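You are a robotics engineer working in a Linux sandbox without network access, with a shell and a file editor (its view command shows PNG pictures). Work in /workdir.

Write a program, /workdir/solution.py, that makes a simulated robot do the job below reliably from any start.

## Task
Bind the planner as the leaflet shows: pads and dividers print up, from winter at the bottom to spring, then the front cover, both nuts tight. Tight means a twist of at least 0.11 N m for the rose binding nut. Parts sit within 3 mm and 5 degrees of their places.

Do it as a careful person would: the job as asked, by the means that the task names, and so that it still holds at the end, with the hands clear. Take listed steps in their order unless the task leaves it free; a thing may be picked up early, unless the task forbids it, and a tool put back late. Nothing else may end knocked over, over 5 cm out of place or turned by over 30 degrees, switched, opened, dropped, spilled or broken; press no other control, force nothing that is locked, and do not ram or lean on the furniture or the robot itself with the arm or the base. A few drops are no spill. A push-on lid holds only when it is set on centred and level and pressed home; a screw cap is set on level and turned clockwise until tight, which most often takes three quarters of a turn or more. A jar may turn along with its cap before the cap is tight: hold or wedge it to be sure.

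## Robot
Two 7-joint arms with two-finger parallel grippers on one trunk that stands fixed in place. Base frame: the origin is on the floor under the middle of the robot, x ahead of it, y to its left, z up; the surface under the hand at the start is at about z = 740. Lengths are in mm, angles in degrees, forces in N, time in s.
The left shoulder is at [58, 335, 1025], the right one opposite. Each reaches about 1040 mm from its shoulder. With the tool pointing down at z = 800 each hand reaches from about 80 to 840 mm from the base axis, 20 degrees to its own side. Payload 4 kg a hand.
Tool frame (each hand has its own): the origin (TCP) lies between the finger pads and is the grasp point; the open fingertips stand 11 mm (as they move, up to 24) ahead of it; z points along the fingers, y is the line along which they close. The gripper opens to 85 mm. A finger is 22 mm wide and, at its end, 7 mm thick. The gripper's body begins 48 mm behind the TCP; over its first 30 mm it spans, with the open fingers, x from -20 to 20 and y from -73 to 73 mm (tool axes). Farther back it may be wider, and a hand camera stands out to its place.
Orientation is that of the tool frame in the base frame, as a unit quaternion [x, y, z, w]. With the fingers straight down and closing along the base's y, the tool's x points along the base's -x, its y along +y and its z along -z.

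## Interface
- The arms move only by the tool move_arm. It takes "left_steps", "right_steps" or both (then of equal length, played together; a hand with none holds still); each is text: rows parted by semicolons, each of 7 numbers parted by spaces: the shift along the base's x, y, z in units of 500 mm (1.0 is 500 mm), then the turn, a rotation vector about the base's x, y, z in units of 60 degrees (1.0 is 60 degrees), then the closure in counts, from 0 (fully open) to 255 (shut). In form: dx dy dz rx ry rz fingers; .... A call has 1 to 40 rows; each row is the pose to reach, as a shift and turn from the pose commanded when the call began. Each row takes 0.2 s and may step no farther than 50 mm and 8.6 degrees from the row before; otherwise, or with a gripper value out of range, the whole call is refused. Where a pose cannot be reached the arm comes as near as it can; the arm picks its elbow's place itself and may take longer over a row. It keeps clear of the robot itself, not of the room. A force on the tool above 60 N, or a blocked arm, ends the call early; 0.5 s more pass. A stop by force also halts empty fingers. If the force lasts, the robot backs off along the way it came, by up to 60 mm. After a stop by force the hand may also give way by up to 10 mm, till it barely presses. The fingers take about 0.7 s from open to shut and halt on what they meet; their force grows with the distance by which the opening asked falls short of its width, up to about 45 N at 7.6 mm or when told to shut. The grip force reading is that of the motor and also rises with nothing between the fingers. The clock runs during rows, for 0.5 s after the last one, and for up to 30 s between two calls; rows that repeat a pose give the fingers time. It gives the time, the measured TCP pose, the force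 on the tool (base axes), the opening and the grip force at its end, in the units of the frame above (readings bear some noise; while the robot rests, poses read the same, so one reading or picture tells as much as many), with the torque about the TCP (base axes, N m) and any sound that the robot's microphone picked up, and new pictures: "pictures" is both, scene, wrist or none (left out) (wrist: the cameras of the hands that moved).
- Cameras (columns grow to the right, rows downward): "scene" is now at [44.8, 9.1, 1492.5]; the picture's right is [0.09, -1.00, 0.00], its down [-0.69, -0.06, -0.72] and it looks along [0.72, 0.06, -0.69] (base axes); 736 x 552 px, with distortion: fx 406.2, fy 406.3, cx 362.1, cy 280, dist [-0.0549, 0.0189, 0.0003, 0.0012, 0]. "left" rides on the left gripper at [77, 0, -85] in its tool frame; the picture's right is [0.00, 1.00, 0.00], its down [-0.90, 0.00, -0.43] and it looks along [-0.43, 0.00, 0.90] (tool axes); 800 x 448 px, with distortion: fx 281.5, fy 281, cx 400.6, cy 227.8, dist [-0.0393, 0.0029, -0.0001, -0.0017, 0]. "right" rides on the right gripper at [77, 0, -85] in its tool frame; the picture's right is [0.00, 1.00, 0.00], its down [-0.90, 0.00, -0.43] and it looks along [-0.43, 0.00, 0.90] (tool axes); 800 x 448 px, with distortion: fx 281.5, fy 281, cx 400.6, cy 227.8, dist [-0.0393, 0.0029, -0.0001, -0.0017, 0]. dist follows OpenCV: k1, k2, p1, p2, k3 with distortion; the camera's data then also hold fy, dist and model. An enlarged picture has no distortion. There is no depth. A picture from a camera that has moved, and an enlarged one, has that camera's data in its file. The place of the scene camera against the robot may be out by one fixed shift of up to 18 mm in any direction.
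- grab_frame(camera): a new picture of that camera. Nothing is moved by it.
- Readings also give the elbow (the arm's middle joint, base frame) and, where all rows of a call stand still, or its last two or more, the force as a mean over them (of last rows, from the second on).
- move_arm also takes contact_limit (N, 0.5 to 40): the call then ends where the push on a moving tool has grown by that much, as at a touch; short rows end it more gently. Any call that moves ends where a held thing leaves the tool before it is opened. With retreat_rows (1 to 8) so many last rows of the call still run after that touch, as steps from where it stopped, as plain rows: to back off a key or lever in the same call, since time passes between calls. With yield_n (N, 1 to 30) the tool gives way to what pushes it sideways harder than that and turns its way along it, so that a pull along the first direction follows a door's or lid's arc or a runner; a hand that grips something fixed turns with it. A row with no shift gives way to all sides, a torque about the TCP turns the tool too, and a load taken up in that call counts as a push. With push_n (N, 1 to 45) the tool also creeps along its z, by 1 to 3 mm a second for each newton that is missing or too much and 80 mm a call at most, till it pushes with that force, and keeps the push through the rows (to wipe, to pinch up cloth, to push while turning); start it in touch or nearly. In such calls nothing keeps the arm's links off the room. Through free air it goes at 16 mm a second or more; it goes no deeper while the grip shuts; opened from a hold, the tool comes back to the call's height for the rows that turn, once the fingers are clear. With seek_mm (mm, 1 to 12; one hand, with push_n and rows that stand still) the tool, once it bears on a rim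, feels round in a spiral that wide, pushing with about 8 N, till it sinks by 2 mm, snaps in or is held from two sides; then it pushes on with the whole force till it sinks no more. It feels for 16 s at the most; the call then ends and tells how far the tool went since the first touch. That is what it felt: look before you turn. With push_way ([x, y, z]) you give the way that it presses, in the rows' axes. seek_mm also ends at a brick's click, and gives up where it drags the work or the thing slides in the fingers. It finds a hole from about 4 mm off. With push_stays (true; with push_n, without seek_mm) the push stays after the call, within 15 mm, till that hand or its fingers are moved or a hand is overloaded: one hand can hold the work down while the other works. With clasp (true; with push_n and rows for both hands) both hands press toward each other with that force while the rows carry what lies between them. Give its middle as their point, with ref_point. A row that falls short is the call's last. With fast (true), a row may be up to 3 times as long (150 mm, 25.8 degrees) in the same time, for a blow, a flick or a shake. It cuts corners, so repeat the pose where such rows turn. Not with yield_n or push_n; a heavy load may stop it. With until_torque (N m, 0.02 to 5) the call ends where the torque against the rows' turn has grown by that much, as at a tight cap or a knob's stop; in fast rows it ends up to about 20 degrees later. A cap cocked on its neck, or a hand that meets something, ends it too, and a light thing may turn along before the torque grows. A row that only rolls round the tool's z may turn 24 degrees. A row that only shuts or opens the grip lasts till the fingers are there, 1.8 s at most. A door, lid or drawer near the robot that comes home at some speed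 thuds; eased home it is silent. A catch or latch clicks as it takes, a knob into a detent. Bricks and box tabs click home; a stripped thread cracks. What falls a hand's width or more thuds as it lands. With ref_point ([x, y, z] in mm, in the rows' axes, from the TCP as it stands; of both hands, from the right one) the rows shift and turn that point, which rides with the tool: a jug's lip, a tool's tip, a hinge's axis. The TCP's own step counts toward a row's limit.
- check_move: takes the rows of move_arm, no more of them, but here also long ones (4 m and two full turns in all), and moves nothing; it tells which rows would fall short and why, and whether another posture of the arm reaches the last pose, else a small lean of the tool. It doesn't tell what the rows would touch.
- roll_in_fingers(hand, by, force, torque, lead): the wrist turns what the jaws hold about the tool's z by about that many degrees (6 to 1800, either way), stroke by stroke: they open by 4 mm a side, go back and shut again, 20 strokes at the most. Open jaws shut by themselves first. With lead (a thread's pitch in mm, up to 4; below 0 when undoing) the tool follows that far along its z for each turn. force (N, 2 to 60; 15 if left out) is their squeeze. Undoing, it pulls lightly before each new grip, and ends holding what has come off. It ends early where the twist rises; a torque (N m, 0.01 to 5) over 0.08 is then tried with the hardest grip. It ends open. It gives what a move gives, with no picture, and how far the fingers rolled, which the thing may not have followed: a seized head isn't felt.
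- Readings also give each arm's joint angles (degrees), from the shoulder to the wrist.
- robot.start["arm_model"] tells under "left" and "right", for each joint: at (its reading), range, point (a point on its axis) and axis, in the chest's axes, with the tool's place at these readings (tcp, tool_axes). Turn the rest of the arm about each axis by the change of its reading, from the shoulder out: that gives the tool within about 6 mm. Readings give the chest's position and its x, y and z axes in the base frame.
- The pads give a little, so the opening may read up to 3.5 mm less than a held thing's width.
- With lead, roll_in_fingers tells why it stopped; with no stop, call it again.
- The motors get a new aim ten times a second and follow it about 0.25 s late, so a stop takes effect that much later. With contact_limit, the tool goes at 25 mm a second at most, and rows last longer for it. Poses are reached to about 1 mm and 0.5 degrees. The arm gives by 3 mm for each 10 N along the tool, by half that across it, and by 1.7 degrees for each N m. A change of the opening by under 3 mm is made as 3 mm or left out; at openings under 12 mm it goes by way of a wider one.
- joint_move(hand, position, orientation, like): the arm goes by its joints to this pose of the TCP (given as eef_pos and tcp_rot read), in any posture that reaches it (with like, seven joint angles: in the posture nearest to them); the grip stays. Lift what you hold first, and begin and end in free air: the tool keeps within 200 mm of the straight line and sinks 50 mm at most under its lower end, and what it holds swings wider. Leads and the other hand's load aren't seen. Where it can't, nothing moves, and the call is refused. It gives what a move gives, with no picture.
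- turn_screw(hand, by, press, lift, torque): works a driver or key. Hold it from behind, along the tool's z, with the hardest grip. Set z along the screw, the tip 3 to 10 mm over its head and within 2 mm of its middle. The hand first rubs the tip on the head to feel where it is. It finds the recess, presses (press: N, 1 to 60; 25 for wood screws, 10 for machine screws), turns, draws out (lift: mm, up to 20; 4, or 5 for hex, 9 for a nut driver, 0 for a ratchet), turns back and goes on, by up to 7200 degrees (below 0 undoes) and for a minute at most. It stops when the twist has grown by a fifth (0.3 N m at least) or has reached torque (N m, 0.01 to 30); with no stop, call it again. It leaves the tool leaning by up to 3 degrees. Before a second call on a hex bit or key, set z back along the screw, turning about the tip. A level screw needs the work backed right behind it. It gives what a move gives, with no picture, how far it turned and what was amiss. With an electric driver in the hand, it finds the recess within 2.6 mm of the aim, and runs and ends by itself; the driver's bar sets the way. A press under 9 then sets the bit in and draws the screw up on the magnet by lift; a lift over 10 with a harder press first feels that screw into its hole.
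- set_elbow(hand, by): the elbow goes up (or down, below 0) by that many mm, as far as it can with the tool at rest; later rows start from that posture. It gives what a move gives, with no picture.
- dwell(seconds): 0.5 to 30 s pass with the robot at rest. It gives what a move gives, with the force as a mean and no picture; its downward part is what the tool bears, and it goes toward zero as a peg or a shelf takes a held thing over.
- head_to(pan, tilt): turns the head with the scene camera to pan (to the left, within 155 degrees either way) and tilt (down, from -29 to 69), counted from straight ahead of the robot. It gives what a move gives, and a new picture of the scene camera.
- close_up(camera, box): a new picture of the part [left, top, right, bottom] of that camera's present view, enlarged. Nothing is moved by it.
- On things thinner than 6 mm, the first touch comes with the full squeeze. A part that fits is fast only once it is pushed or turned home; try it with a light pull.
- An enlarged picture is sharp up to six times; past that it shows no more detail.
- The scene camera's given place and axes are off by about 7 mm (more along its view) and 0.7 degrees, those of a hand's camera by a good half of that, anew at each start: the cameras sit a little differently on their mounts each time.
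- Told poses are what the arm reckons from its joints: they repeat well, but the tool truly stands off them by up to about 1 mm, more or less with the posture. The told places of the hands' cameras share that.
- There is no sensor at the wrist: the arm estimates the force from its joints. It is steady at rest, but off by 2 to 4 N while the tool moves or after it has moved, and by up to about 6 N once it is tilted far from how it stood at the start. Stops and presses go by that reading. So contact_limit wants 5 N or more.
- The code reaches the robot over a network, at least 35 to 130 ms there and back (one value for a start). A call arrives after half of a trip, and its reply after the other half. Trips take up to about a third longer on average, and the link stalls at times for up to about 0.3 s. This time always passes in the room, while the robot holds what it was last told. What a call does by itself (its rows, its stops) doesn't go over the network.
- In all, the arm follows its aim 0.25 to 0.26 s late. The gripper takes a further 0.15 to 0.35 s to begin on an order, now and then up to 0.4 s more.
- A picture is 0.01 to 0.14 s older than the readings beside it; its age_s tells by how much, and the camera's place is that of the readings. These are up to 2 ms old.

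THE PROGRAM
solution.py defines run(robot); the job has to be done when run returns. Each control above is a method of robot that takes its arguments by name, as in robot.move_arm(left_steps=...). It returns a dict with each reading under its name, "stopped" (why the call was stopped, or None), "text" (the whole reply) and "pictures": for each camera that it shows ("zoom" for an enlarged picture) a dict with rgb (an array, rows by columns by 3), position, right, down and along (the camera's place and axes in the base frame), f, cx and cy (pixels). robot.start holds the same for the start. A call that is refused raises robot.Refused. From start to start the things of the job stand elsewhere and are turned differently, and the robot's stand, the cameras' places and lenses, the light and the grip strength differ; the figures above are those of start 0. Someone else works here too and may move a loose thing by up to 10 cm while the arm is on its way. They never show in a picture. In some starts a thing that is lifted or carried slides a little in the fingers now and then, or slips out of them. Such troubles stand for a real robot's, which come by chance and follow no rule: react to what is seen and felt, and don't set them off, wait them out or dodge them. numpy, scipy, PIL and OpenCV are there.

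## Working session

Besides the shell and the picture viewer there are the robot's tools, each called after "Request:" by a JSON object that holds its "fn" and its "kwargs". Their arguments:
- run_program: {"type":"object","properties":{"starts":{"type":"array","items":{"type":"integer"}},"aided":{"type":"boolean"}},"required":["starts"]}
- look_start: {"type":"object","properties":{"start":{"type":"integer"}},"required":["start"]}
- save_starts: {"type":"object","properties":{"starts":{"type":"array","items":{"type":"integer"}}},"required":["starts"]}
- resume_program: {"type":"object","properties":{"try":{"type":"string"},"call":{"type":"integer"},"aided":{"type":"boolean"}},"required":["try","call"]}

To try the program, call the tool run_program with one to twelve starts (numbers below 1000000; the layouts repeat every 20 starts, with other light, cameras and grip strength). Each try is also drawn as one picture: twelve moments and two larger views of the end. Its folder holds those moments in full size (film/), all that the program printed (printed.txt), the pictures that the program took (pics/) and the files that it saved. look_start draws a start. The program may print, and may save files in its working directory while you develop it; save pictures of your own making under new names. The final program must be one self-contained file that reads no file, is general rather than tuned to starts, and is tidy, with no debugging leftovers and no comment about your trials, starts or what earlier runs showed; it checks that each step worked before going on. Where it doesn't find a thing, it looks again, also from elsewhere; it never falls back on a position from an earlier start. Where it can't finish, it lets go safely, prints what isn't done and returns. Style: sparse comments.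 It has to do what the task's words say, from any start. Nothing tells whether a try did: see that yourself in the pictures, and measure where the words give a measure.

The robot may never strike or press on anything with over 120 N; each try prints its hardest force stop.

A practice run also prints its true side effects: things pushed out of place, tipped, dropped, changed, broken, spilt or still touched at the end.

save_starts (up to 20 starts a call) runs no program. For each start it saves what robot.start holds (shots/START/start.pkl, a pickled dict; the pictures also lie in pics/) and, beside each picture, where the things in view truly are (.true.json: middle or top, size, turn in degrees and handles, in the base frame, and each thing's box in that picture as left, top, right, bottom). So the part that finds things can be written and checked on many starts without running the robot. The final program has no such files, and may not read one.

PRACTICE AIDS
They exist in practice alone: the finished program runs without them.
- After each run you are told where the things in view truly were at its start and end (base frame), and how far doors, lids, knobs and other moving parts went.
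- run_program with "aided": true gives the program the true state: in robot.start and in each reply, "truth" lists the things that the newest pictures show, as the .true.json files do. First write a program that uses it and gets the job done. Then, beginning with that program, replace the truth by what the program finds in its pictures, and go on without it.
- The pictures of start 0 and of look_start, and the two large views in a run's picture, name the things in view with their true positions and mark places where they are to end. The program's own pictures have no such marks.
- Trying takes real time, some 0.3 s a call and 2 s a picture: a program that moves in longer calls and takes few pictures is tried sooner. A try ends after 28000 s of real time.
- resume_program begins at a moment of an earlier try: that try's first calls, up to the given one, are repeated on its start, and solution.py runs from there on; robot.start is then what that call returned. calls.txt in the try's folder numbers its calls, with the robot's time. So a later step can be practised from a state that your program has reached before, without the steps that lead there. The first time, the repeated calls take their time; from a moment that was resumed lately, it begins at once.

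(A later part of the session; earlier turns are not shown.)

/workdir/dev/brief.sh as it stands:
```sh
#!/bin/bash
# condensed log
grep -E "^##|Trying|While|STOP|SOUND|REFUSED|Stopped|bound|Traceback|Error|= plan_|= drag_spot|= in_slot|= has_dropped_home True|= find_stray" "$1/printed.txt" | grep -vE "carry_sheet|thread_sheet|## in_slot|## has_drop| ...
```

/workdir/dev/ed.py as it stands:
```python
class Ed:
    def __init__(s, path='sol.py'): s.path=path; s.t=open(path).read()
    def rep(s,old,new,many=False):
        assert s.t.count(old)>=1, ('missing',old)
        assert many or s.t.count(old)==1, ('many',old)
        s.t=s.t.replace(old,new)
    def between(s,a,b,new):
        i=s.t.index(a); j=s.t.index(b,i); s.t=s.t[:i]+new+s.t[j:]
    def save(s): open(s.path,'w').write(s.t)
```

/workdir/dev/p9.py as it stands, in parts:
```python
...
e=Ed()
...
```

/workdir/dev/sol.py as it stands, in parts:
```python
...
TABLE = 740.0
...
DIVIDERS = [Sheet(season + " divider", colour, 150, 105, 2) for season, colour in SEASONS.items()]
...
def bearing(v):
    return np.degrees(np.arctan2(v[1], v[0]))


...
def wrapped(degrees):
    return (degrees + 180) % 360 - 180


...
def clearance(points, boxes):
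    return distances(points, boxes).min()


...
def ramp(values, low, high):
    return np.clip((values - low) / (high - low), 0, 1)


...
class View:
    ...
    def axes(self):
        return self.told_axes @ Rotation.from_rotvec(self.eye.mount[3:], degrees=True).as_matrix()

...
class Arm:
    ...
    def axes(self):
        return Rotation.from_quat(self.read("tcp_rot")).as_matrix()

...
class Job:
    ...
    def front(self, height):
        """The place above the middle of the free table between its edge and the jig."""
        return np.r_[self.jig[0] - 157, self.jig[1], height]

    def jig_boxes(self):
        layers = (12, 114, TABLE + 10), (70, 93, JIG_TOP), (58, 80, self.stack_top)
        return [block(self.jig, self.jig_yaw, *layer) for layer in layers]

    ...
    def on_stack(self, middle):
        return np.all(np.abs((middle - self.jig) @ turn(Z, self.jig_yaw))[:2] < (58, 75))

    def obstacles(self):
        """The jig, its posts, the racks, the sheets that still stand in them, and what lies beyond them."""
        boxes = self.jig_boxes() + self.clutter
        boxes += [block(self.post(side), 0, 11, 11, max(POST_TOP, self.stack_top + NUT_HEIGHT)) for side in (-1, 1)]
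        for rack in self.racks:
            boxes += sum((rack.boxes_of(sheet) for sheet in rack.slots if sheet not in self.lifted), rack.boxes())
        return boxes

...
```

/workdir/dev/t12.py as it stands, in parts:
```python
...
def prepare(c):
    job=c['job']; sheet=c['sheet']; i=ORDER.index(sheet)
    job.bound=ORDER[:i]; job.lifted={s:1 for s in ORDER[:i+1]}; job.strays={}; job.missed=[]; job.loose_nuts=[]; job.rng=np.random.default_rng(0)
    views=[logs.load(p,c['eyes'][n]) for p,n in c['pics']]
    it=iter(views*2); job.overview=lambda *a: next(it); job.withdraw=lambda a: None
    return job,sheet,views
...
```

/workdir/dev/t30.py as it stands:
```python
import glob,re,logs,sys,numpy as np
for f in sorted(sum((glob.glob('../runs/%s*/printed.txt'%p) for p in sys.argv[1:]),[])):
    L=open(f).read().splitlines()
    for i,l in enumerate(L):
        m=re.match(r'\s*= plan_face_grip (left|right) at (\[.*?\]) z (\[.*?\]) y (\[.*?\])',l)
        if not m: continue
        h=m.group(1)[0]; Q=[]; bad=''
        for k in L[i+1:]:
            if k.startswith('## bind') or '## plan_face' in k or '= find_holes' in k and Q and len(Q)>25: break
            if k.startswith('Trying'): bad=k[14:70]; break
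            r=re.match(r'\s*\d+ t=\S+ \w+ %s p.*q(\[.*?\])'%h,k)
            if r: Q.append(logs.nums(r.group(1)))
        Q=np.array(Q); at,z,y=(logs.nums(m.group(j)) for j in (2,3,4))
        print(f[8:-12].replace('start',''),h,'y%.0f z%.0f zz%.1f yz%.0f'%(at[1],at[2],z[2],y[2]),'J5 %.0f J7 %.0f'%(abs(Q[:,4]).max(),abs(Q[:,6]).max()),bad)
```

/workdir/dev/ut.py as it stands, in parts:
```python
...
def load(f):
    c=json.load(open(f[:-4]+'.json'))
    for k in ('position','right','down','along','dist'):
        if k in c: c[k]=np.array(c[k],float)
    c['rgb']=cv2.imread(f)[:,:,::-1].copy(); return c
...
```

Request:
{"fn": "run_program", "kwargs": {"starts": [25,29,34,37], "aided": true}}

```text
start 25: the program ran to its end; ended at 625 s after 340 calls; force stops 0; side effects: none; picture: runs/040_start25/film.png
truly, at the start (base frame, mm): blue page pad middle [689.0, -224.0, 800.0], turned 36.0 degrees; blue tab divider middle [732.0, 311.0, 807.0], turned 180.0 degrees; orange page pad middle [642.0, -159.0, 800.0], turned 36.0 degrees; orange tab divider middle [732.0, 191.0, 807.0], turned 180.0 degrees; yellow page pad middle [712.0, -256.0, 800.0], turned 36.0 degrees; yellow tab divider middle [732.0, 351.0, 807.0], turned 180.0 degrees; green page pad middle [665.0, -191.0, 800.0], turned 36.0 degrees; green tab divider middle [732.0, 231.0, 807.0], turned 180.0 degrees; planner front cover middle [732.0, 271.0, 804.0], turned 180.0 degrees; rose binding nut middle [566.0, 74.0, 746.0], turned -126.0 degrees; rose binding nut middle [588.0, 6.0, 746.0], turned 36.0 degrees; planner back cover middle [765.0, 20.0, 796.0], turned -90.0 degrees; tab rack middle [732.0, 271.0, 771.0], turned -90.0 degrees; pad rack middle [677.0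, -207.0, 771.0], turned -54.0 degrees
truly, at the end (base frame, mm): blue page pad middle [764.0, 21.0, 780.0], turned -90.0 degrees; blue tab divider middle [757.0, 20.0, 784.0], turned -90.0 degrees; orange page pad middle [642.0, -159.0, 800.0], turned 36.0 degrees; orange tab divider middle [732.0, 191.0, 807.0], turned 180.0 degrees; yellow page pad middle [712.0, -256.0, 800.0], turned 36.0 degrees; yellow tab divider middle [732.0, 351.0, 807.0], turned 180.0 degrees; green page pad middle [665.0, -191.0, 800.0], turned 36.0 degrees; green tab divider middle [732.0, 231.0, 807.0], turned 180.0 degrees; planner front cover middle [732.0, 271.0, 804.0], turned 180.0 degrees; rose binding nut middle [566.0, 74.0, 746.0], turned -126.0 degrees; rose binding nut middle [588.0, 6.0, 746.0], turned 36.0 degrees; pad rack middle [677.0, -208.0, 771.0], turned -54.0 degrees; tab rack middle [732.0, 271.0, 771.0], turned -90.0 degrees; planner back cover middle [765.0, 20.0, 796.0], turned -90.0 degrees; teal earbud case middle [605.0, 610.0, 752.0], turned -20.0 degrees; orange battery case middle [700.0, 620.0, 750.0], turned -10.0 degrees

start 29: the program ran to its end; ended at 960 s after 521 calls; force stops 0; side effects: none; picture: runs/040_start29/film.png
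truly, at the start (base frame, mm): blue page pad middle [691.0, -202.0, 800.0], turned 1.0 degrees; blue tab divider middle [714.0, 414.0, 807.0], turned 153.0 degrees; orange page pad middle [690.0, -122.0, 800.0], turned 1.0 degrees; orange tab divider middle [659.0, 308.0, 807.0], turned 153.0 degrees; yellow page pad middle [692.0, -242.0, 800.0], turned 1.0 degrees; yellow tab divider middle [732.0, 450.0, 807.0], turned 153.0 degrees; green page pad middle [690.0, -162.0, 800.0], turned 1.0 degrees; green tab divider middle [677.0, 343.0, 807.0], turned 153.0 degrees; planner front cover middle [696.0, 379.0, 804.0], turned 153.0 degrees; rose binding nut middle [622.0, 117.0, 746.0], turned -119.0 degrees; rose binding nut middle [617.0, 13.0, 746.0], turned 133.0 degrees; pad rack middle [691.0, -182.0, 771.0], turned -89.0 degrees; teal earbud case middle [605.0, 660.0, 752.0], turned -20.0 degrees
truly, at the end (base frame, mm): blue page pad middle [764.0, 70.0, 780.0], turned -90.0 degrees; blue tab divider middle [757.0, 70.0, 784.0], turned -90.0 degrees; orange page pad middle [690.0, -122.0, 800.0], turned 1.0 degrees; orange tab divider middle [658.0, 304.0, 807.0], turned 154.0 degrees; yellow page pad middle [692.0, -242.0, 800.0], turned 1.0 degrees; yellow tab divider middle [728.0, 448.0, 807.0], turned 154.0 degrees; green page pad middle [690.0, -162.0, 800.0], turned 1.0 degrees; green tab divider middle [676.0, 340.0, 807.0], turned 154.0 degrees; planner front cover middle [693.0, 376.0, 804.0], turned 154.0 degrees; rose binding nut middle [633.0, 68.0, 746.0], turned -133.0 degrees; rose binding nut middle [619.0, 11.0, 746.0], turned 132.0 degrees; tab rack middle [693.0, 376.0, 771.0], turned -116.0 degrees; pad rack middle [691.0, -182.0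, 771.0], turned -89.0 degrees; planner back cover middle [765.0, 70.0, 796.0], turned -90.0 degrees; planner leaflet middle [956.0, 83.0, 873.0], turned -91.0 degrees

start 34: the program ran to its end; ended at 597 s after 337 calls; force stops 0; side effects: none; picture: runs/040_start34/film.png
truly, at the start (base frame, mm): blue page pad middle [706.0, -198.0, 800.0], turned -34.0 degrees; blue tab divider middle [680.0, 398.0, 807.0], turned 169.0 degrees; orange page pad middle [751.0, -132.0, 800.0], turned -34.0 degrees; orange tab divider middle [657.0, 280.0, 807.0], turned 169.0 degrees; yellow page pad middle [683.0, -231.0, 800.0], turned -34.0 degrees; yellow tab divider middle [688.0, 437.0, 807.0], turned 169.0 degrees; green page pad middle [728.0, -165.0, 800.0], turned -34.0 degrees; green tab divider middle [664.0, 319.0, 807.0], turned 169.0 degrees; planner front cover middle [672.0, 358.0, 804.0], turned 169.0 degrees; rose binding nut middle [640.0, 144.0, 746.0], turned -101.0 degrees; rose binding nut middle [614.0, 71.0, 746.0], turned -127.0 degrees; tab rack middle [672.0, 358.0, 771.0], turned -101.0 degrees; planner back cover middle [765.0, 70.0, 796.0], turned -90.0 degrees
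truly, at the end (base frame, mm): blue page pad middle [764.0, 70.0, 780.0], turned -90.0 degrees; blue tab divider middle [757.0, 70.0, 784.0], turned -90.0 degrees; orange page pad middle [751.0, -131.0, 800.0], turned -34.0 degrees; orange tab divider middle [657.0, 280.0, 807.0], turned 169.0 degrees; yellow page pad middle [683.0, -231.0, 800.0], turned -34.0 degrees; yellow tab divider middle [688.0, 437.0, 807.0], turned 169.0 degrees; green page pad middle [728.0, -165.0, 800.0], turned -34.0 degrees; green tab divider middle [664.0, 319.0, 807.0], turned 169.0 degrees; planner front cover middle [672.0, 358.0, 804.0], turned 169.0 degrees; rose binding nut middle [640.0, 144.0, 746.0], turned -101.0 degrees; rose binding nut middle [614.0, 71.0, 746.0], turned -127.0 degrees; tab rack middle [672.0, 358.0, 771.0], turned -101.0 degrees; pad rack middle [717.0, -181.0, 771.0], turned -124.0 degrees; planner back cover middle [765.0, 69.0, 796.0], turned -90.0 degrees

start 37: the program ran to its end; ended at 596 s after 323 calls; force stops 0; side effects: none; picture: runs/040_start37/film.png
truly, at the start (base frame, mm): blue page pad middle [704.0, -269.0, 800.0], turned -21.0 degrees; blue tab divider middle [753.0, 387.0, 807.0], turned 178.0 degrees; orange page pad middle [732.0, -194.0, 800.0], turned -21.0 degrees; orange tab divider middle [749.0, 267.0, 807.0], turned 178.0 degrees; yellow page pad middle [690.0, -306.0, 800.0], turned -21.0 degrees; yellow tab divider middle [754.0, 427.0, 807.0], turned 178.0 degrees; green page pad middle [718.0, -231.0, 800.0], turned -21.0 degrees; green tab divider middle [750.0, 307.0, 807.0], turned 178.0 degrees; planner front cover middle [752.0, 347.0, 804.0], turned 178.0 degrees; rose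 binding nut middle [671.0, 70.0, 746.0], turned -118.0 degrees; rose binding nut middle [598.0, -9.0, 746.0], turned -29.0 degrees; pad rack middle [711.0, -250.0, 771.0], turned -111.0 degrees; planner back cover middle [765.0, 20.0, 796.0], turned -90.0 degrees
truly, at the end (base frame, mm): blue page pad middle [764.0, 20.0, 780.0], turned -90.0 degrees; blue tab divider middle [757.0, 20.0, 784.0], turned -90.0 degrees; orange page pad middle [733.0, -194.0, 800.0], turned -21.0 degrees; orange tab divider middle [749.0, 267.0, 807.0], turned 178.0 degrees; yellow page pad middle [690.0, -306.0, 800.0], turned -21.0 degrees; yellow tab divider middle [754.0, 426.0, 807.0], turned 178.0 degrees; green page pad middle [718.0, -231.0, 800.0], turned -21.0 degrees; green tab divider middle [750.0, 307.0, 807.0], turned 178.0 degrees; planner front cover middle [751.0, 347.0, 804.0], turned 178.0 degrees; rose binding nut middle [671.0, 70.0, 746.0], turned -118.0 degrees; rose binding nut middle [598.0, -9.0, 746.0], turned -29.0 degrees; pad rack middle [711.0, -250.0, 771.0], turned -111.0 degrees; tab rack middle [751.0, 347.0, 771.0], turned -92.0 degrees; planner back cover middle [765.0, 19.0, 796.0], turned -90.0 degrees; teal earbud case middle [605.0, 610.0, 752.0], turned -20.0 degrees; orange battery case middle [700.0, 620.0, 750.0], turned -10.0 degrees
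```

```bash
cd /workdir/dev; cp sol.py sol_v11.py; python3 t30.py 040; cd ..; grep -h "Trying\|While\|REFUSED" runs/040_*/printed.txt | grep -v purpose; dev/brief.sh runs/040_start29 400 | grep -v "in_slot" | sed -E 's/nuts \[.*TRUTH/T/; s/(find_stray \([0-9.]+).*/\1/' | cut -c1-130 | awk '/find_stray/{printf "%s ", $3; next}{print}' | sed -n '/DROP winter div/,$p' | grep -v drag_spot
```

```text
040_25 l y-357 z770 zz-0.3 yz1 J5 79 J7 106 
040_25 r y401 z741 zz0.0 yz-1 J5 70 J7 106 
040_29 l y-292 z742 zz0.0 yz1 J5 58 J7 101 
040_29 l y516 z741 zz0.0 yz1 J5 90 J7 143 the right hand did not arrive (stopped in row 3 (right h
040_29 r y59 z741 zz0.0 yz-1 J5 40 J7 97 
040_34 l y-229 z772 zz-0.2 yz1 J5 41 J7 102 
040_34 r y486 z741 zz0.0 yz-1 J5 73 J7 107 
040_37 l y-304 z742 zz0.0 yz-1 J5 66 J7 127 
040_37 r y437 z741 zz0.0 yz-1 J5 67 J7 105 
Trying again: the right hand did not arrive (stopped in row 3 (right hand): the arm was blocked (upper arm on something outside); the commanded pose is now the measured one)
Trying again: the right hand did not arrive (out of reach)
## DROP winter divider [752.39 484.01 745. ]
Trying again: dropped on purpose
## bind (winter divider)
(0.19 (0.31 (0.56 ## located t=358 [784.64 532.12 741. ] tilt 0 yaw 158 T [([785.0, 538.0, 741.0], 158.0, 0), ([622.0, 117.0, 746.0], -119.0, 0), ([
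 = plan_drag ([-115.91 31.06 0. ], 22.29)
(0.23 (0.36 ## located t=438 [689.36 556.48 741. ] tilt 0 yaw 168 T [([688.0, 562.0, 741.0], 168.0, 0), ([622.0, 117.0, 746.0], -119.0, 0), ([
 = plan_drag ([-43.47 11.65 0. ], 12.46)
(0.29 (0.38 ## located t=511 [651.42 563.06 741. ] tilt 0 yaw 176 T [([649.0, 569.0, 741.0], 176.0, 0), ([622.0, 117.0, 746.0], -119.0, 0), ([
 = plan_drag ([-109. 0. 0.], -0.00)
(0.27 (0.38 ## located t=592 [543.05 564.51 741. ] tilt 0 yaw 176 T [([541.0, 569.0, 741.0], 177.0, 0), ([622.0, 117.0, 746.0], -119.0, 0), ([
 = plan_face_grip left at [479.09 516.29 741. ] z [0.45 0.9 0. ] y [0. 0. 1.] open 34 dip 0
## hand_over (winter divider, left, ([-51.42 0.09 32.71], [[ 0.93 -0.38 -0. ] [ 0. -0. 1. ] [-0.38 -0.93 -0. ]]))
373 t=681.0 move r p[ 598.9 -170.8 999.5] e-436 q[-28 31 -35 97 -32 41 62] F[ 1. -2.6 -2.8] w26.5 g0 STOP stopped in row 3 (right 
Trying again: the right hand did not arrive (stopped in row 3 (right hand): the arm was blocked (upper arm on something outside); 
## bind (winter divider)
(0.69 ## located t=738 [607.93 110.35 750.75] tilt 10 yaw 56 T [([613.0, 106.0, 754.0], -123.0, 172), ([622.0, 118.0, 746.0], -119.0, 0)
 = plan_drag ([-18.12 -67.61 0. ], -0.00)
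(0.70 ## located t=788 [589.99 41.12 747.61] tilt 8 yaw 47 T [([594.0, 35.0, 751.0], -133.0, 172), ([628.0, 65.0, 746.0], -127.0, 0), ([
 = plan_drag ([-47.5 82.27 0. ], -0.00)
(0.84 ## located t=840 [544.27 119.16 741. ] tilt 0 yaw 50 T [([553.0, 109.0, 741.0], -130.0, 180), ([633.0, 68.0, 746.0], -133.0, 0), (
 = plan_face_grip right at [494.31 59.27 741. ] z [0.64 0.77 0. ] y [ 0. 0. -1.] open 34 dip 0
## hand_over (winter divider, right, ([-42.28 0.12 77.75], [[ 0.01 -1. 0. ] [ 0. 0. 1. ] [-1. -0.01 0. ]]))
## ALL DONE
```

```bash
cd /workdir; grep -E "^3(6[6-9]|7[0-9]) " runs/040_start29/printed.txt | sed -E 's/ F\[.*\] w/ w/; s/  +/ /g' | cut -c1-100; grep -B7 "Trying again: the right hand did not arrive (out" runs/040_*/printed.txt | sed -E 's/ F\[.*\] w/ w/; s/  +/ /g; s/runs.040_start//; s/.printed.txt//' | cut -c1-110; cd dev; cat > t32.py <<'EOF'
# outward elbow excursions by section
import glob,re,sys
from collections import defaultdict
D=defaultdict(list)
for f in sorted(sum((glob.glob('../runs/%s*/printed.txt'%p) for p in sys.argv[1:]),[])):
    sec=''
    for l in open(f):
        if l.startswith('## '): sec=l.split()[1]; D[sec,'r'].append(0); D[sec,'l'].append(0)
        r=re.match(r'\s*\d+ t=\S+ \w+ ([lr]) p.*\] e(-?\d+)',l)
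        if r and sec: D[sec,r.group(1)][-1]=max(D[sec,r.group(1)][-1],abs(int(r.group(2))))
for k,v in sorted(D.items()):
    if max(v)>360 and k[1]=='r': print(k,len(v),sorted(v)[::-1][:14])
EOF
python3 t32.py 020 021 022 023 031 036 037 038 039 040
```

```text
366 t=672.3 move l p[ 610. 120.8 1017.7] e478 q[-29 45 -36 90 -52 55 107] w2.1 g16 
367 t=673.6 set_ l p[ 610.2 120.8 1017.7] e434 q[-21 42 -22 90 -61 62 112] w2.1 g17 
368 t=674.8 move l p[ 608.9 133.3 1009.7] e485 q[-26 55 -27 81 -59 75 128] w2.1 g17 
369 t=676.5 move r p[ 593.8 -238.8 1006.2] e-369 q[-10 27 -19 83 -4 59 11] w26.5 g0 
370 t=677.4 set_ r p[ 593.8 -238.8 1006. ] e-369 q[-10 27 -19 83 -4 59 11] w26.5 g0 
371 t=678.6 move r p[ 597.6 -196.9 1001.1] e-421 q[-25 29 -35 93 -17 45 38] w26.5 g0 
372 t=679.8 set_ r p[ 597.4 -196.5 1000.6] e-399 q[-20 27 -26 93 -24 46 44] w26.5 g0 
373 t=681.0 move r p[ 598.9 -170.8 999.5] e-436 q[-28 31 -35 97 -32 41 62] w26.5 g0 STOP stopped in 
374 t=682.5 set_ l p[ 608.7 133.3 1009.5] e429 q[-16 52 -10 82 -70 85 133] w2.1 g17 
375 t=683.4 set_ l p[ 608.8 133.4 1009.4] e429 q[-16 52 -10 82 -70 85 133] w2.1 g17 
376 t=684.2 move l p[608.1 132.5 994.8] e431 q[-16 54 -10 82 -69 84 134] w2.1 g17 
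377 t=685.1 set_ l p[608.2 133. 994.9] e431 q[-16 54 -10 82 -69 84 134] w2.1 g17 
378 t=686.3 move l p[608. 116.8 995.2] e381 q[ -9 44 -5 82 -61 75 132] w2.1 g17 
379 t=687.2 set_ l p[608.4 116.7 995.4] e381 q[ -9 44 -5 82 -61 75 132] w2.1 g17 
34- = drag_spot [ 609.53 -334.8 742.63]
34- 63 t=119.0 move r p[ 609.1 -334.5 794.2] e-366 q[-6 48 -9 83 8 49 -5] w0.0 g26 
34- 64 t=121.1 move r p[ 609.4 -335. 768.5] e-363 q[-5 50 -8 84 9 46 -6] w0.0 g26 STOP stopped in row 7 (right
34- 65 t=129.7 move r p[ 593.7 -401.9 768.4] e-408 q[-13 50 -9 86 9 45 2] w0.0 g26 
34- 66 t=132.4 move r p[ 588.3 -424.1 768.6] e-421 q[-16 49 -9 86 9 45 4] w0.0 g25 
34- 67 t=133.6 move r p[ 582.4 -424. 790.8] e-425 q[-17 47 -10 85 8 49 5] w0.0 g26 
34- 68 t=134.6 move r p[ 582.4 -423.7 791.1] e-426 q[-17 48 -10 85 8 50 5] w0.0 g26 
34:Trying again: the right hand did not arrive (out of reach)
('DROP', 'r') 79 [439, 398, 395, 375, 374, 357, 355, 343, 241, 225, 224, 208, 194, 110]
('bind', 'r') 539 [439, 398, 395, 387, 387, 387, 380, 380, 379, 375, 375, 375, 374, 374]
('clear_hands', 'r') 177 [435, 426, 425, 422, 412, 395, 392, 376, 374, 372, 369, 369, 363, 360]
('drag_spot', 'r') 93 [471, 426, 414, 413, 413, 402, 402, 399, 392, 390, 390, 389, 389, 389]
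('hand_over', 'r') 49 [507, 488, 455, 450, 448, 436, 430, 425, 424, 423, 422, 420, 416, 415]
('in_slot', 'r') 84 [413, 410, 409, 408, 393, 391, 391, 390, 389, 389, 389, 377, 375, 373]
('inspect_nut', 'r') 226 [438, 438, 426, 426, 425, 425, 425, 425, 425, 425, 425, 294, 290, 285]
('lift_sheet', 'r') 62 [475, 452, 450, 429, 412, 404, 402, 391, 370, 360, 358, 341, 340, 340]
('pick_nut', 'r') 219 [418, 416, 407, 407, 406, 404, 402, 398, 391, 388, 387, 378, 378, 374]
('read_sheet', 'r') 62 [374, 372, 371, 371, 359, 358, 348, 347, 347, 346, 340, 340, 339, 339]
('survey', 'r') 64 [457, 452, 446, 446, 423, 422, 421, 421, 415, 414, 412, 411, 410, 409]
('tighten_nut', 'r') 122 [425, 422, 410, 395, 394, 389, 387, 387, 386, 383, 382, 381, 381, 380]
```

```bash
cd /workdir; dev/brief.sh runs/040_start34 400 | grep -v "in_slot" | sed -E 's/nuts \[.*TRUTH/T/; s/(find_stray \([0-9.]+).*/\1/' | cut -c1-130 | awk '/find_stray/{printf "%s ", $3; next}{print}' | head -16; grep -E "^ 6[5-9] " runs/040_start34/printed.txt | sed -E 's/  +/ /g' | cut -c1-140; cd dev; sed -i "s/    sec=''/    sec=''; jy=[float(l.split('[')[1].split()[1]) for l in open(f) if '= calibrate' in l]; jy=jy[0] if jy else -100/; s/abs(int(r.group(2)))/round(jy-int(r.group(2)))/" t32.py; python3 t32.py 020 021 022 023 031 036 037 038 039 040
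```

```text
## survey ()
## bind (winter pad)
## DROP winter pad [ 661.17 -263.65 745. ]
Trying again: dropped on purpose
## bind (winter pad)
(0.72 ## located t=106 [ 624.72 -315.03 744.54] tilt 4 yaw 147 T [([627.0, -315.0, 742.0], -34.0, 0), ([640.0, 144.0, 746.0], -101.0, 0)
 = plan_drag ([-24.59 -91.76 0. ], 0.00)
 = drag_spot [ 609.53 -334.8 742.63]
Trying again: the right hand did not arrive (out of reach)
## bind (winter pad)
(0.82 ## located t=165 [ 608.46 -406.39 742.5 ] tilt 0 yaw 134 T [([610.0, -408.0, 742.0], -47.0, 0), ([640.0, 144.0, 746.0], -101.0, 0)
 = plan_drag ([-67.92 117.64 0. ], -0.00)
 = drag_spot [ 620.46 -406.39 742.5 ]
(0.75 ## located t=213 [ 540.72 -291.08 742.5 ] tilt 0 yaw 111 T [([541.0, -292.0, 742.0], -69.0, 0), ([640.0, 144.0, 746.0], -101.0, 0)
 = plan_face_grip left at [ 494.02 -228.52 771.69] z [ 0.35 -0.92 -0.19] y [ 0.07 -0.18 0.98] open 73 dip 11
## hand_over (winter pad, left, ([61.73 -0.18 79.48], [[-0. 1. 0.] [ 0. -0. 1.] [ 1. 0. -0.]]))
 65 t=129.7 move r p[ 593.7 -401.9 768.4] e-408 q[-13 50 -9 86 9 45 2] F[ 1.2 4.5 10.3] T[ 0.13 0.24 -0.04] w0.0 g26 
 66 t=132.4 move r p[ 588.3 -424.1 768.6] e-421 q[-16 49 -9 86 9 45 4] F[1.6 4. 9.3] T[ 0. 0.34 -0.01] w0.0 g25 
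 67 t=133.6 move r p[ 582.4 -424. 790.8] e-425 q[-17 47 -10 85 8 49 5] F[ 4.7 3. -18.8] T[0.76 0.33 0.1 ] w0.0 g26 
 68 t=134.6 move r p[ 582.4 -423.7 791.1] e-426 q[-17 48 -10 85 8 50 5] F[ 4.1 1. -27. ] T[1.32 0.18 0.16] w0.0 g26 
 69 t=135.4 set_ r p[ 582.6 -423.5 791.2] e-426 q[-17 48 -10 85 7 50 5] F[ 5.2 0.5 -28.2] T[1.46 0.38 0.12] w0.0 g26 
('DROP', 'r') 79 [445, 444, 418, 415, 413, 377, 375, 359, 260, 245, 227, 213, 194, 115]
('bind', 'r') 539 [445, 444, 418, 415, 413, 411, 411, 411, 410, 410, 410, 410, 410, 410]
('clear_hands', 'r') 177 [496, 492, 446, 444, 444, 439, 432, 420, 420, 420, 419, 419, 417, 415]
('drag_spot', 'r') 93 [496, 472, 419, 418, 418, 418, 417, 417, 417, 409, 408, 407, 407, 406]
('free_spot', 'r') 65 [407, 357, 306, 0, 0, 0, 0, 0, 0, 0, 0, 0, 0, 0]
('hand_over', 'r') 49 [506, 475, 471, 471, 467, 466, 461, 455, 445, 445, 443, 439, 436, 436]
('in_slot', 'r') 84 [430, 429, 428, 420, 420, 418, 417, 417, 417, 417, 416, 416, 416, 410]
('inspect_nut', 'r') 226 [508, 508, 496, 496, 495, 495, 495, 495, 495, 495, 495, 338, 333, 315]
('lift_sheet', 'r') 62 [472, 448, 445, 430, 425, 419, 412, 410, 390, 382, 379, 377, 377, 361]
('mount_nut', 'r') 158 [410, 407, 291, 289, 270, 269, 268, 268, 267, 262, 261, 261, 260, 260]
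('pick_nut', 'r') 219 [439, 433, 429, 426, 425, 424, 418, 414, 409, 406, 406, 406, 404, 404]
('read_sheet', 'r') 62 [410, 410, 409, 408, 408, 407, 394, 392, 391, 391, 368, 367, 367, 366]
('refind_rack', 'r') 1 [408]
('seen', 'r') 121 [411, 409, 409, 408, 407, 407, 407, 407, 407, 406, 369, 367, 367, 366]
('survey', 'r') 64 [446, 444, 444, 443, 442, 441, 440, 440, 440, 440, 440, 440, 438, 436]
('tighten_nut', 'r') 122 [438, 436, 427, 421, 419, 415, 412, 411, 407, 400, 383, 382, 382, 378]
```

```bash
cd /workdir; grep -l " r p.* e-4\(38\|25\) " runs/0[23]*/printed.txt; f=$(grep -l " r p.* e-438 " runs/0[23]*/printed.txt | head -1); grep -B5 -A2 -m1 " r p.* e-438 " $f | sed -E 's/ F\[.*\] w/ w/; s/  +/ /g' | cut -c1-140
```

```text
runs/027_start13/printed.txt
runs/031_start32/printed.txt
runs/031_start34/printed.txt
runs/036_start116/printed.txt
runs/037_start71/printed.txt
runs/039_start36/printed.txt
454 pic grab_frame right
 = find_nuts ((0.73, [592. -15. 740.]), (0.72, [512.5 15. 740. ]), (0.46, [518.5 337.5 740. ]), (0.42, [ 518.5 -109.5 740. ]))
455 pic close_up right
 = find_nut_face None
 = find_nut_on_edge ([591.18 -14.96 751.5 ], [ 0.02 -1. 0. ])
456 t=892.1 move r p[ 584.9 -106.7 845.2] e-438 q[-19 47 -46 108 46 10 5] w85.1 g0 STOP stopped in row 5 (right hand): the arm was blocked (
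Trying again: the right hand did not arrive (stopped in row 5 (right hand): the arm was blocked (upper arm on something outside); the comman
## clear_hands ()
```

```bash
cd /workdir/dev; python3 t32.py 031 036 037 | grep inspect; cat > p12.py <<'EOF'
from ed import Ed
e=Ed()
e.rep('''                cost += max(0, 4 - clearance(lying, self.obstacles()))
''','''                cost += max(0, 4 - clearance(lying, self.obstacles())) + max(0, abs(end[1] - self.jig[1]) - outmost) / 2
''')
e.rep('''        askew = flat * wrapped(2 * bearing(axes[:, 0])) / 2
''','''        askew, outmost = wrapped(2 * bearing(axes[:, 0])) / 2, max(400, abs(middle[1] - self.jig[1]))
''')
e.rep('''        middle = self.front(np.interp(abs(angle), (90, 180), (900, 980)))
''','''        # Hands that point at each other meet further left, which keeps the right elbow off the wall.
        middle = self.front(900) + ramp(abs(angle), 90, 180) * (60 * Y + 80 * Z)
''')
e.save()
EOF
python3 p12.py; awk 'length>120 {print FNR": "length}' sol.py; python3 t28.py 1 | awk 'NR==2 || NF>12 || /Counter/' | cut -c1-150; (cat sol.py dbg.py e10.py; echo 'SEED, COUNT, PLAN, LIMIT = 5, 9, {}, 1700; OVER, ROWS, DROPS, NUTS = 0.15, (0, 30), 4, False') > ../solution.py
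```

```text
('inspect_nut', 'r') 189 [508, 508, 496, 496, 495, 495, 495, 495, 495, 495, 495, 338, 333, 315]
[array([-201.,  631.]), array([-192.,  559.]), array([-105.,  565.]), array([-45., 658.]), array([-12., 529.]), array([ 30., 604.])]
['[70.  0.]/22 c-14 r3', '[70.  0.]/-0 c1 r11', '[-95.   0.]/-0 c1 r1', '[45.  0.]/-0 c1 r1', '[-45.   0.]/-0 c1 r1', '[45.  0.]/-0 c1 r1', '[-45.   0
21 r [  22. -393.] 27 [-92. -25.]/-27 c845 r-1 [-152.    0.]/-0 c893 r-0 grip left
22 l [ 33. 464.] -9 [-120.    0.]/9 c5 r5 [-137.    0.]/-0 c14 r5 grip right
25 r [  -0. -370.] 26 [-92. -25.]/-26 c823 r-1 [-131.    0.]/-0 c871 r0 grip left
28 r [   5. -344.] 20 [-82. -48.]/-0 c802 r7 [-146.    0.]/-0 c850 r2 grip left
29 l [-10. 493.] -16 [-120.    0.]/16 c-11 r2 [-93. -25.]/-0 c14 r-0 grip right
33 l [  7. 487.] -19 [-68.  18.]/-0 c-14 r-2 [-70.   0.]/19 c-11 r-4 [ -92. -160.]/-0 c2 r9 grip right
33 r [  50. -366.] 32 [-116.  -31.]/-32 c815 r-0 [-157.    0.]/-0 c873 r2 grip left
36 l [ 35. 453.] -33 [-92.  25.]/33 c-3 r-1 [-167.    0.]/-0 c-1 r-1 grip right
38 r [  46. -377.] 13 [-32. -32.]/-13 c842 r0 [-120.    0.]/-0 c887 r-2 [-117.    0.]/-0 c888 r-2 grip left
39 r [ -52. -385.] 4 [-43. -12.]/-0 c857 r4 [-128.    0.]/-0 c869 r0 grip left
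Counter({'grip right': 20, 'grip left': 20})
```

Request:
{"fn": "run_program", "kwargs": {"starts": [29,34,26,32], "aided": true}}

```text
start 29: the program ran to its end; ended at 1052 s after 592 calls; force stops 0; side effects: none; picture: runs/041_start29/film.png
truly, at the start (base frame, mm): blue page pad middle [691.0, -202.0, 800.0], turned 1.0 degrees; blue tab divider middle [714.0, 414.0, 807.0], turned 153.0 degrees; orange page pad middle [690.0, -122.0, 800.0], turned 1.0 degrees; orange tab divider middle [659.0, 308.0, 807.0], turned 153.0 degrees; yellow page pad middle [692.0, -242.0, 800.0], turned 1.0 degrees; yellow tab divider middle [732.0, 450.0, 807.0], turned 153.0 degrees; green page pad middle [690.0, -162.0, 800.0], turned 1.0 degrees; green tab divider middle [677.0, 343.0, 807.0], turned 153.0 degrees; planner front cover middle [696.0, 379.0, 804.0], turned 153.0 degrees; rose binding nut middle [622.0, 117.0, 746.0], turned -119.0 degrees; rose binding nut middle [617.0, 13.0, 746.0], turned 133.0 degrees; pad rack middle [691.0, -182.0, 771.0], turned -89.0 degrees; teal earbud case middle [605.0, 660.0, 752.0], turned -20.0 degrees
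truly, at the end (base frame, mm): blue page pad middle [764.0, 70.0, 780.0], turned -90.0 degrees; blue tab divider middle [757.0, 69.0, 784.0], turned -90.0 degrees; orange page pad middle [764.0, 69.0, 787.0], turned -90.0 degrees; orange tab divider middle [758.0, 69.0, 791.0], turned -90.0 degrees; yellow page pad middle [764.0, 70.0, 794.0], turned -90.0 degrees; yellow tab divider middle [758.0, 69.0, 798.0], turned -90.0 degrees; green page pad middle [764.0, 70.0, 801.0], turned -90.0 degrees; green tab divider middle [719.0, 69.0, 805.0], turned -90.0 degrees; planner front cover middle [764.0, 70.0, 807.0], turned -90.0 degrees; rose binding nut middle [621.0, 125.0, 746.0], turned -142.0 degrees; rose binding nut middle [615.0, 9.0, 746.0], turned 135.0 degrees; pad rack middle [691.0, -182.0, 771.0], turned -89.0 degrees; tab rack middle [696.0, 379.0, 771.0], turned -117.0 degrees; planner back cover middle [765.0, 70.0, 796.0], turned -90.0 degrees; planner leaflet middle [956.0, 83.0, 873.0], turned -91.0 degrees

start 34: the program ran to its end; ended at 1322 s after 708 calls; force stops 0; side effects: none; picture: runs/041_start34/film.png
truly, at the start (base frame, mm): blue page pad middle [706.0, -198.0, 800.0], turned -34.0 degrees; blue tab divider middle [680.0, 398.0, 807.0], turned 169.0 degrees; orange page pad middle [751.0, -132.0, 800.0], turned -34.0 degrees; orange tab divider middle [657.0, 280.0, 807.0], turned 169.0 degrees; yellow page pad middle [683.0, -231.0, 800.0], turned -34.0 degrees; yellow tab divider middle [688.0, 437.0, 807.0], turned 169.0 degrees; green page pad middle [728.0, -165.0, 800.0], turned -34.0 degrees; green tab divider middle [664.0, 319.0, 807.0], turned 169.0 degrees; planner front cover middle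 [672.0, 358.0, 804.0], turned 169.0 degrees; rose binding nut middle [640.0, 144.0, 746.0], turned -101.0 degrees; rose binding nut middle [614.0, 71.0, 746.0], turned -127.0 degrees; tab rack middle [672.0, 358.0, 771.0], turned -101.0 degrees; planner back cover middle [765.0, 70.0, 796.0], turned -90.0 degrees
truly, at the end (base frame, mm): blue page pad middle [764.0, 70.0, 780.0], turned -90.0 degrees; blue tab divider middle [758.0, 70.0, 784.0], turned -91.0 degrees; orange page pad middle [764.0, 70.0, 787.0], turned -90.0 degrees; orange tab divider middle [757.0, 70.0, 791.0], turned -90.0 degrees; yellow page pad middle [764.0, 69.0, 794.0], turned -90.0 degrees; yellow tab divider middle [759.0, 70.0, 798.0], turned -90.0 degrees; green page pad middle [765.0, 69.0, 801.0], turned -90.0 degrees; green tab divider middle [757.0, 69.0, 805.0], turned -90.0 degrees; planner front cover middle [764.0, 69.0, 807.0], turned -90.0 degrees; rose binding nut middle [658.0, 83.0, 746.0], turned -93.0 degrees; rose binding nut middle [602.0, 12.0, 746.0], turned -130.0 degrees; tab rack middle [672.0, 359.0, 771.0], turned -101.0 degrees; pad rack middle [717.0, -181.0, 771.0], turned -124.0 degrees; planner back cover middle [765.0, 69.0, 796.0], turned -90.0 degrees

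start 26: the program ran to its end; ended at 1152 s after 666 calls; force stops 0; side effects: none; picture: runs/041_start26/film.png
truly, at the start (base frame, mm): blue page pad middle [714.0, -349.0, 800.0], turned -24.0 degrees; blue tab divider middle [726.0, 299.0, 807.0], turned -179.0 degrees; orange page pad middle [747.0, -276.0, 800.0], turned -24.0 degrees; orange tab divider middle [728.0, 179.0, 807.0], turned -179.0 degrees; yellow page pad middle [698.0, -386.0, 800.0], turned -24.0 degrees; yellow tab divider middle [726.0, 339.0, 807.0], turned -179.0 degrees; green page pad middle [730.0, -313.0, 800.0], turned -24.0 degrees; green tab divider middle [727.0, 219.0, 807.0], turned -179.0 degrees; planner front cover middle [727.0, 259.0, 804.0], turned -179.0 degrees; rose binding nut middle [705.0, 102.0, 746.0], turned 117.0 degrees; rose binding nut middle [613.0, -51.0, 746.0], turned -94.0 degrees; teal earbud case middle [655.0, 560.0, 752.0], turned -20.0 degrees; pink travel mouse middle [670.0, 645.0, 755.0], turned -4.0 degrees; pad rack middle [722.0, -331.0, 771.0], turned -114.0 degrees; orange battery case middle [750.0, 570.0, 750.0], turned -10.0 degrees; grey action camera middle [782.0, 654.0, 761.0], turned 5.0 degrees
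truly, at the end (base frame, mm): blue page pad middle [814.0, -31.0, 780.0], turned -90.0 degrees; blue tab divider middle [807.0, -31.0, 784.0], turned -90.0 degrees; orange page pad middle [814.0, -31.0, 787.0], turned -90.0 degrees; orange tab divider middle [807.0, -30.0, 791.0], turned -90.0 degrees; yellow page pad middle [814.0, -31.0, 794.0], turned -90.0 degrees; yellow tab divider middle [807.0, -30.0, 798.0], turned -90.0 degrees; green page pad middle [814.0, -30.0, 801.0], turned -90.0 degrees; green tab divider middle [807.0, -31.0, 805.0], turned -90.0 degrees; planner front cover middle [814.0, -30.0, 807.0], turned -90.0 degrees; rose binding nut middle [712.0, 95.0, 746.0], turned 113.0 degrees; rose binding nut middle [611.0, -91.0, 746.0], turned -113.0 degrees; tab rack middle [727.0, 259.0, 771.0], turned -89.0 degrees; pad rack middle [722.0, -331.0, 771.0], turned -114.0 degrees; teal earbud case middle [655.0, 560.0, 752.0], turned -20.0 degrees; planner back cover middle [815.0, -31.0, 796.0], turned -90.0 degrees; orange battery case middle [750.0, 570.0, 750.0], turned -10.0 degrees

start 32: the program ran to its end; ended at 942 s after 550 calls; force stops 0; side effects: none; picture: runs/041_start32/film.png
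truly, at the start (base frame, mm): blue page pad middle [757.0, -281.0, 800.0], turned -3.0 degrees; blue tab divider middle [689.0, 331.0, 807.0], turned -157.0 degrees; orange page pad middle [761.0, -201.0, 800.0], turned -3.0 degrees; orange tab divider middle [737.0, 221.0, 807.0], turned -157.0 degrees; yellow page pad middle [755.0, -321.0, 800.0], turned -3.0 degrees; yellow tab divider middle [674.0, 368.0, 807.0], turned -157.0 degrees; green page pad middle [759.0, -241.0, 800.0], turned -3.0 degrees; green tab divider middle [721.0, 258.0, 807.0], turned -157.0 degrees; planner front cover middle [705.0, 295.0, 804.0], turned -157.0 degrees; rose binding nut middle [600.0, 141.0, 746.0], turned -86.0 degrees; rose binding nut middle [619.0, -149.0, 746.0], turned 23.0 degrees; pad rack middle [758.0, -261.0, 771.0], turned -93.0 degrees; planner back cover middle [765.0, 20.0, 796.0], turned -90.0 degrees
truly, at the end (base frame, mm): blue page pad middle [765.0, 19.0, 780.0], turned -90.0 degrees; blue tab divider middle [758.0, 20.0, 784.0], turned -90.0 degrees; orange page pad middle [764.0, 19.0, 787.0], turned -90.0 degrees; orange tab divider middle [758.0, 19.0, 791.0], turned -90.0 degrees; yellow page pad middle [765.0, 20.0, 794.0], turned -90.0 degrees; yellow tab divider middle [759.0, 19.0, 798.0], turned -90.0 degrees; green page pad middle [765.0, 19.0, 801.0], turned -89.0 degrees; green tab divider middle [758.0, 19.0, 805.0], turned -89.0 degrees; planner front cover middle [764.0, 19.0, 807.0], turned -90.0 degrees; rose binding nut middle [600.0, 142.0, 746.0], turned -86.0 degrees; rose binding nut middle [619.0, -149.0, 746.0], turned 23.0 degrees; tab rack middle [705.0, 295.0, 771.0], turned -67.0 degrees; pad rack middle [758.0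, -261.0, 771.0], turned -93.0 degrees; planner back cover middle [765.0, 19.0, 796.0], turned -90.0 degrees; teal earbud case middle [605.0, 610.0, 752.0], turned -20.0 degrees; orange battery case middle [700.0, 620.0, 750.0], turned -10.0 degrees
```

```bash
cd /workdir; sed -n '/## bind (spring divider)/,$p' runs/041_start29/printed.txt | grep -E "^##|Trying|= plan|= drag_spot|sheet_rise|shows_print|find_holes|SOUND" | grep -vE "## (plan|drag|has_|in_slot|clear|read|lift)" | sed -E 's/nuts \[.*TRUTH/T/; s/  +/ /g' | cut -c1-140; for r in 031_start32 031_start34 036_start116 037_start71; do echo $r; grep -B1 -m2 " r p.* e-4\(38\|25\) " runs/$r/printed.txt | sed -E 's/ F\[.*\] w/ w/; s/  +/ /g' | cut -c1-150; done; cd dev; python3 t30.py 041
```

```text
## bind (spring divider)
## DROP spring divider over the posts (np.float64(3.6), np.float64(-6.4), 16)
Trying again: dropped on purpose
## bind (spring divider)
## located t=955 [764.75 62. 811.92] tilt 12 yaw 88 T [([759.0, 62.0, 812.0], -91.0, 8), ([621.0, 125.0, 746.0], -142.0, 0), ([615.0, 9.0, 7
 = plan_drag ([-44.45 7.78 -0. ], 0)
 = drag_spot [782.33 61.48 815.75]
## located t=999 [765.28 70.31 802.28] tilt 2 yaw 90 T [([719.0, 69.0, 805.0], -90.0, 0), ([621.0, 125.0, 746.0], -142.0, 0), ([615.0, 9.0, 
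 = sheet_rise -2.03
 = shows_print True
## bind (front cover)
 = find_holes [[805.57 27.89 832.73] [805.6 107.89 832.71]]
 = shows_print True
 = find_holes [[806.29 30.21 823.09] [806.37 110.21 823.01]]
 = shows_print True
 = sheet_rise 1.80
 = sheet_rise -0.74
 = shows_print True
## ALL DONE
031_start32
125 t=231.4 set_ r p[590.9 17.9 957.2] e-418 q[-11 79 -72 128 175 79 -19] w34.0 g0 
126 t=232.9 move r p[558.1 -4. 963.9] e-425 q[-12 78 -73 135 175 85 -20] w34.0 g0 
031_start34
 = find_nut_on_edge ([591. -14.75 751.5 ], [ 0. -1. 0.])
400 t=793.2 move r p[579.9 -98. 844.9] e-425 q[-17 46 -44 109 47 9 2] w85.1 g0 STOP stopped in row 5 (right hand): the arm was blocked (upper arm on s
--
 = find_nut_on_edge ([591. -15. 751.5], [ 0. -1. 0.])
442 t=867.9 move r p[581.4 -92.7 845. ] e-425 q[-17 47 -46 108 52 10 -5] w85.1 g0 STOP stopped in row 5 (right hand): the arm was blocked (upper arm o
036_start116
291 t=497.3 move r p[ 611.7 -131. 976.6] e-448 q[-19 54 -20 76 -53 76 -52] w4.8 g18 
292 t=498.4 set_ r p[ 612. -131.1 976.2] e-425 q[-16 52 -13 76 -57 79 -50] w4.8 g18 
--
1010 t=1831.3 move r p[ 802.8 -125. 882.9] e-396 q[ -9 68 -52 45 29 58 38] w34.0 g0 
1011 t=1833.2 move r p[ 754.1 -137.1 959.3] e-425 q[-14 58 -56 56 28 59 34] w34.0 g0 
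037_start71
389 t=776.9 set_ r p[ 485.1 -109.7 831. ] e-387 q[ -7 93 -17 141 48 -118 -40] w34.5 g0 
390 t=777.8 move r p[ 484. -110. 785.5] e-425 q[ -12 100 -20 134 53 -111 -35] w34.5 g0 
041_26 r y-57 z741 zz0.0 yz-1 J5 65 J7 102 
041_26 r y-18 z741 zz0.0 yz-1 J5 53 J7 100 
041_26 l y61 z742 zz0.0 yz1 J5 50 J7 102 
041_26 l y149 z804 zz-0.4 yz1 J5 154 J7 122 
041_29 l y66 z763 zz-0.1 yz1 J5 57 J7 102 
041_29 r y167 z769 zz-0.3 yz-1 J5 51 J7 102 
041_32 l y76 z742 zz0.0 yz1 J5 66 J7 102 
041_32 l y-9 z825 zz-0.2 yz1 J5 48 J7 113 
041_32 r y9 z804 zz-0.4 yz-1 J5 88 J7 130 
041_34 r y80 z742 zz0.0 yz-1 J5 85 J7 139 
041_34 r y48 z741 zz0.0 yz-1 J5 71 J7 106 
041_34 r y121 z741 zz0.0 yz-1 J5 54 J7 106 
```

```bash
cd /workdir/dev; python3 t11.py c41.pkl ../runs/041_start* | tail -1; cat > t33.py <<'EOF'
from t12 import *
import sol
fs=sol.find_stray
for name in ('c41.pkl','c20.pkl'):
  C=pickle.load(open(name,'rb'))
  for k,c in enumerate(C):
    job,sheet,views=prepare(c); job.clutter=[]
    if sheet not in DIVIDERS or not c['truth'] or not job.on_stack(np.array(c['truth'][0])): continue
    low,high=np.r_[job.edge-30,job.jig[1]-560,TABLE-2],job.jig+(110,560,110); out=[]
    for lo,hi in ((low,high),(job.jig-(70,80,10),job.jig+(-12,80,50)),(job.jig-(4,4,10),job.jig+(4,4,50))):
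        s,m,R=fs(views[:6],sheet,lo,hi,[],job.jig_boxes(),job.obstacles(),2); out.append('%.2f %s'%(s,(m-job.jig).round()))
    print(name[:3],k,sheet.colour,(c['truth'][0]-job.jig).round(),c['truth'][2],*out,flush=True)
    if name=='c41.pkl' and c['truth'][0][0]==719: Image.fromarray((np.hstack([views[i].raw[0:200,280:560] for i in (0,3)])*255).astype(np.uint8)).resize((1120,400)).save('../v/a.png')
EOF
python3 t33.py
```

```text
38
c41 17 green [-6. -8. 34.] 8 0.75 [-1. -8. 35.] 0.35 [-12.  -7.  42.] 0.51 [-2. -4. 38.]
c41 18 green [-46.  -1.  27.] 0 0.67 [ 1.  0. 25.] 0.61 [-41.   0.  26.] 0.69 [ 1.  0. 25.]
c41 22 yellow [-45.  -3.  20.] 0 0.64 [-39.  -5.  20.] 0.64 [-39.  -6.  20.] 0.40 [ 3.  0. 20.]
c41 26 blue [-5.  0.  6.] 0 1.09 [ 0. -0.  5.] 0.34 [-12.   7.  28.] 1.09 [0. 0. 5.]
c20 21 blue [-42.   4.   6.] 0 0.84 [-37.   3.   6.] 0.84 [-38.   4.   6.] 0.36 [-1.  2.  5.]
c20 24 orange [-22.   3.  13.] 0 0.60 [-17.   3.  14.] 0.61 [-17.   3.  14.] 0.38 [ 3.  2. 14.]
c20 25 orange [-49.  -1.  13.] 0 0.82 [-43.  -1.  13.] 0.82 [-43.  -1.  13.] 0.58 [ 3. -1. 13.]
c20 26 yellow [-43.   3.  20.] 0 0.57 [-36.   4.  22.] 0.57 [-36.   4.  22.] 0.45 [ 0.  3. 19.]
c20 58 blue [-38.  -1.   6.] 0 0.80 [-32.  -1.   5.] 0.80 [-32.  -1.   6.] 0.28 [-3.  4. 12.]
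c20 60 orange [-33.  -1.  13.] 0 0.58 [-25.  -1.  14.] 0.58 [-25.  -1.  14.] 0.51 [ 3. -1. 12.]
c20 61 orange [-52.   0.  13.] 0 0.84 [-45.   0.  13.] 0.84 [-45.   0.  13.] 0.59 [ 2. -0. 12.]
c20 62 yellow [-47.   1.  20.] 0 0.63 [-40.   2.  20.] 0.63 [-40.   2.  20.] 0.51 [ 2.  1. 18.]
```

View /workdir/v/a.png

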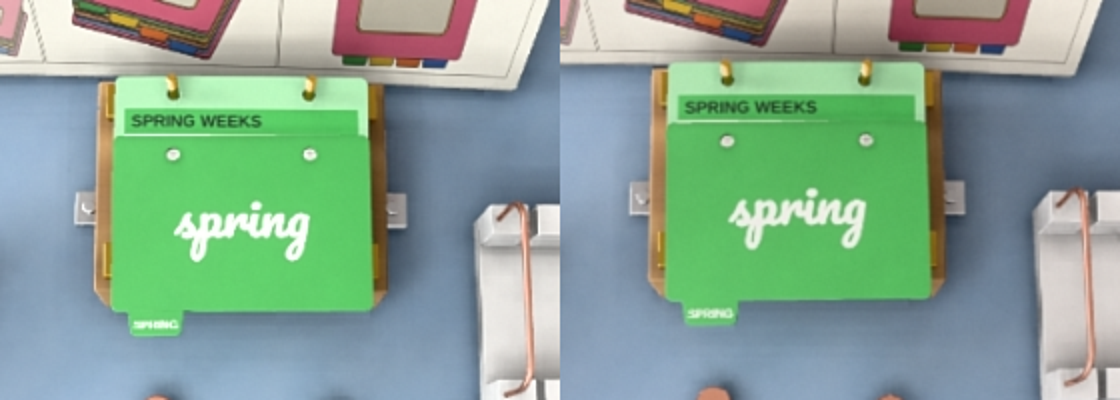

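```bash
cd /workdir/dev; cat > t34.py <<'EOF'
from t12 import *
import sol
fs=sol.find_stray; seen=set()
for name in ('c41.pkl','c20.pkl'):
  C=pickle.load(open(name,'rb'))
  for k,c in list(enumerate(C))[::-1]:
    job,sheet,views=prepare(c); job.clutter=[]
    if sheet in DIVIDERS or not job.bound or (c['run'],sheet) in seen or not c['truth'] or c['truth'][0][0]>job.jig[0]-130: continue
    seen.add((c['run'],sheet)); sheet=job.bound.pop(); out=[]
    for lo,hi in ((job.jig-(70,80,10),job.jig+(-15,80,50)),(job.jig-(4,4,10),job.jig+(4,4,50))):
        s,m,R=fs(views[:6],sheet,lo,hi,[],job.jig_boxes(),job.obstacles(),2); out.append('%.2f %s'%(s,(m-job.jig).round()))
    print(name[:3],k,sheet.colour,*out,flush=True)
EOF
python3 t34.py
```

```text
c41 31 blue 0.34 [-15.   8.  33.] 1.08 [0. 0. 5.]
c41 23 green 0.36 [-15.   1.  27.] 0.84 [-2.  0. 28.]
c41 21 orange 0.37 [-16.   6.  42.] 0.82 [-1. -0. 13.]
c41 8 green 0.33 [-15.  -1.  32.] 0.85 [-2. -0. 28.]
c41 7 yellow 0.34 [-15.   1.  26.] 0.80 [-2. -0. 20.]
c20 67 green 0.36 [-17.  -0.  27.] 0.88 [-2. -0. 27.]
c20 64 yellow 0.31 [-15.  -1.  28.] 0.79 [-1. -1. 19.]
c20 39 orange 0.37 [-16.   5.  43.] 0.87 [ 0. -1. 13.]
```

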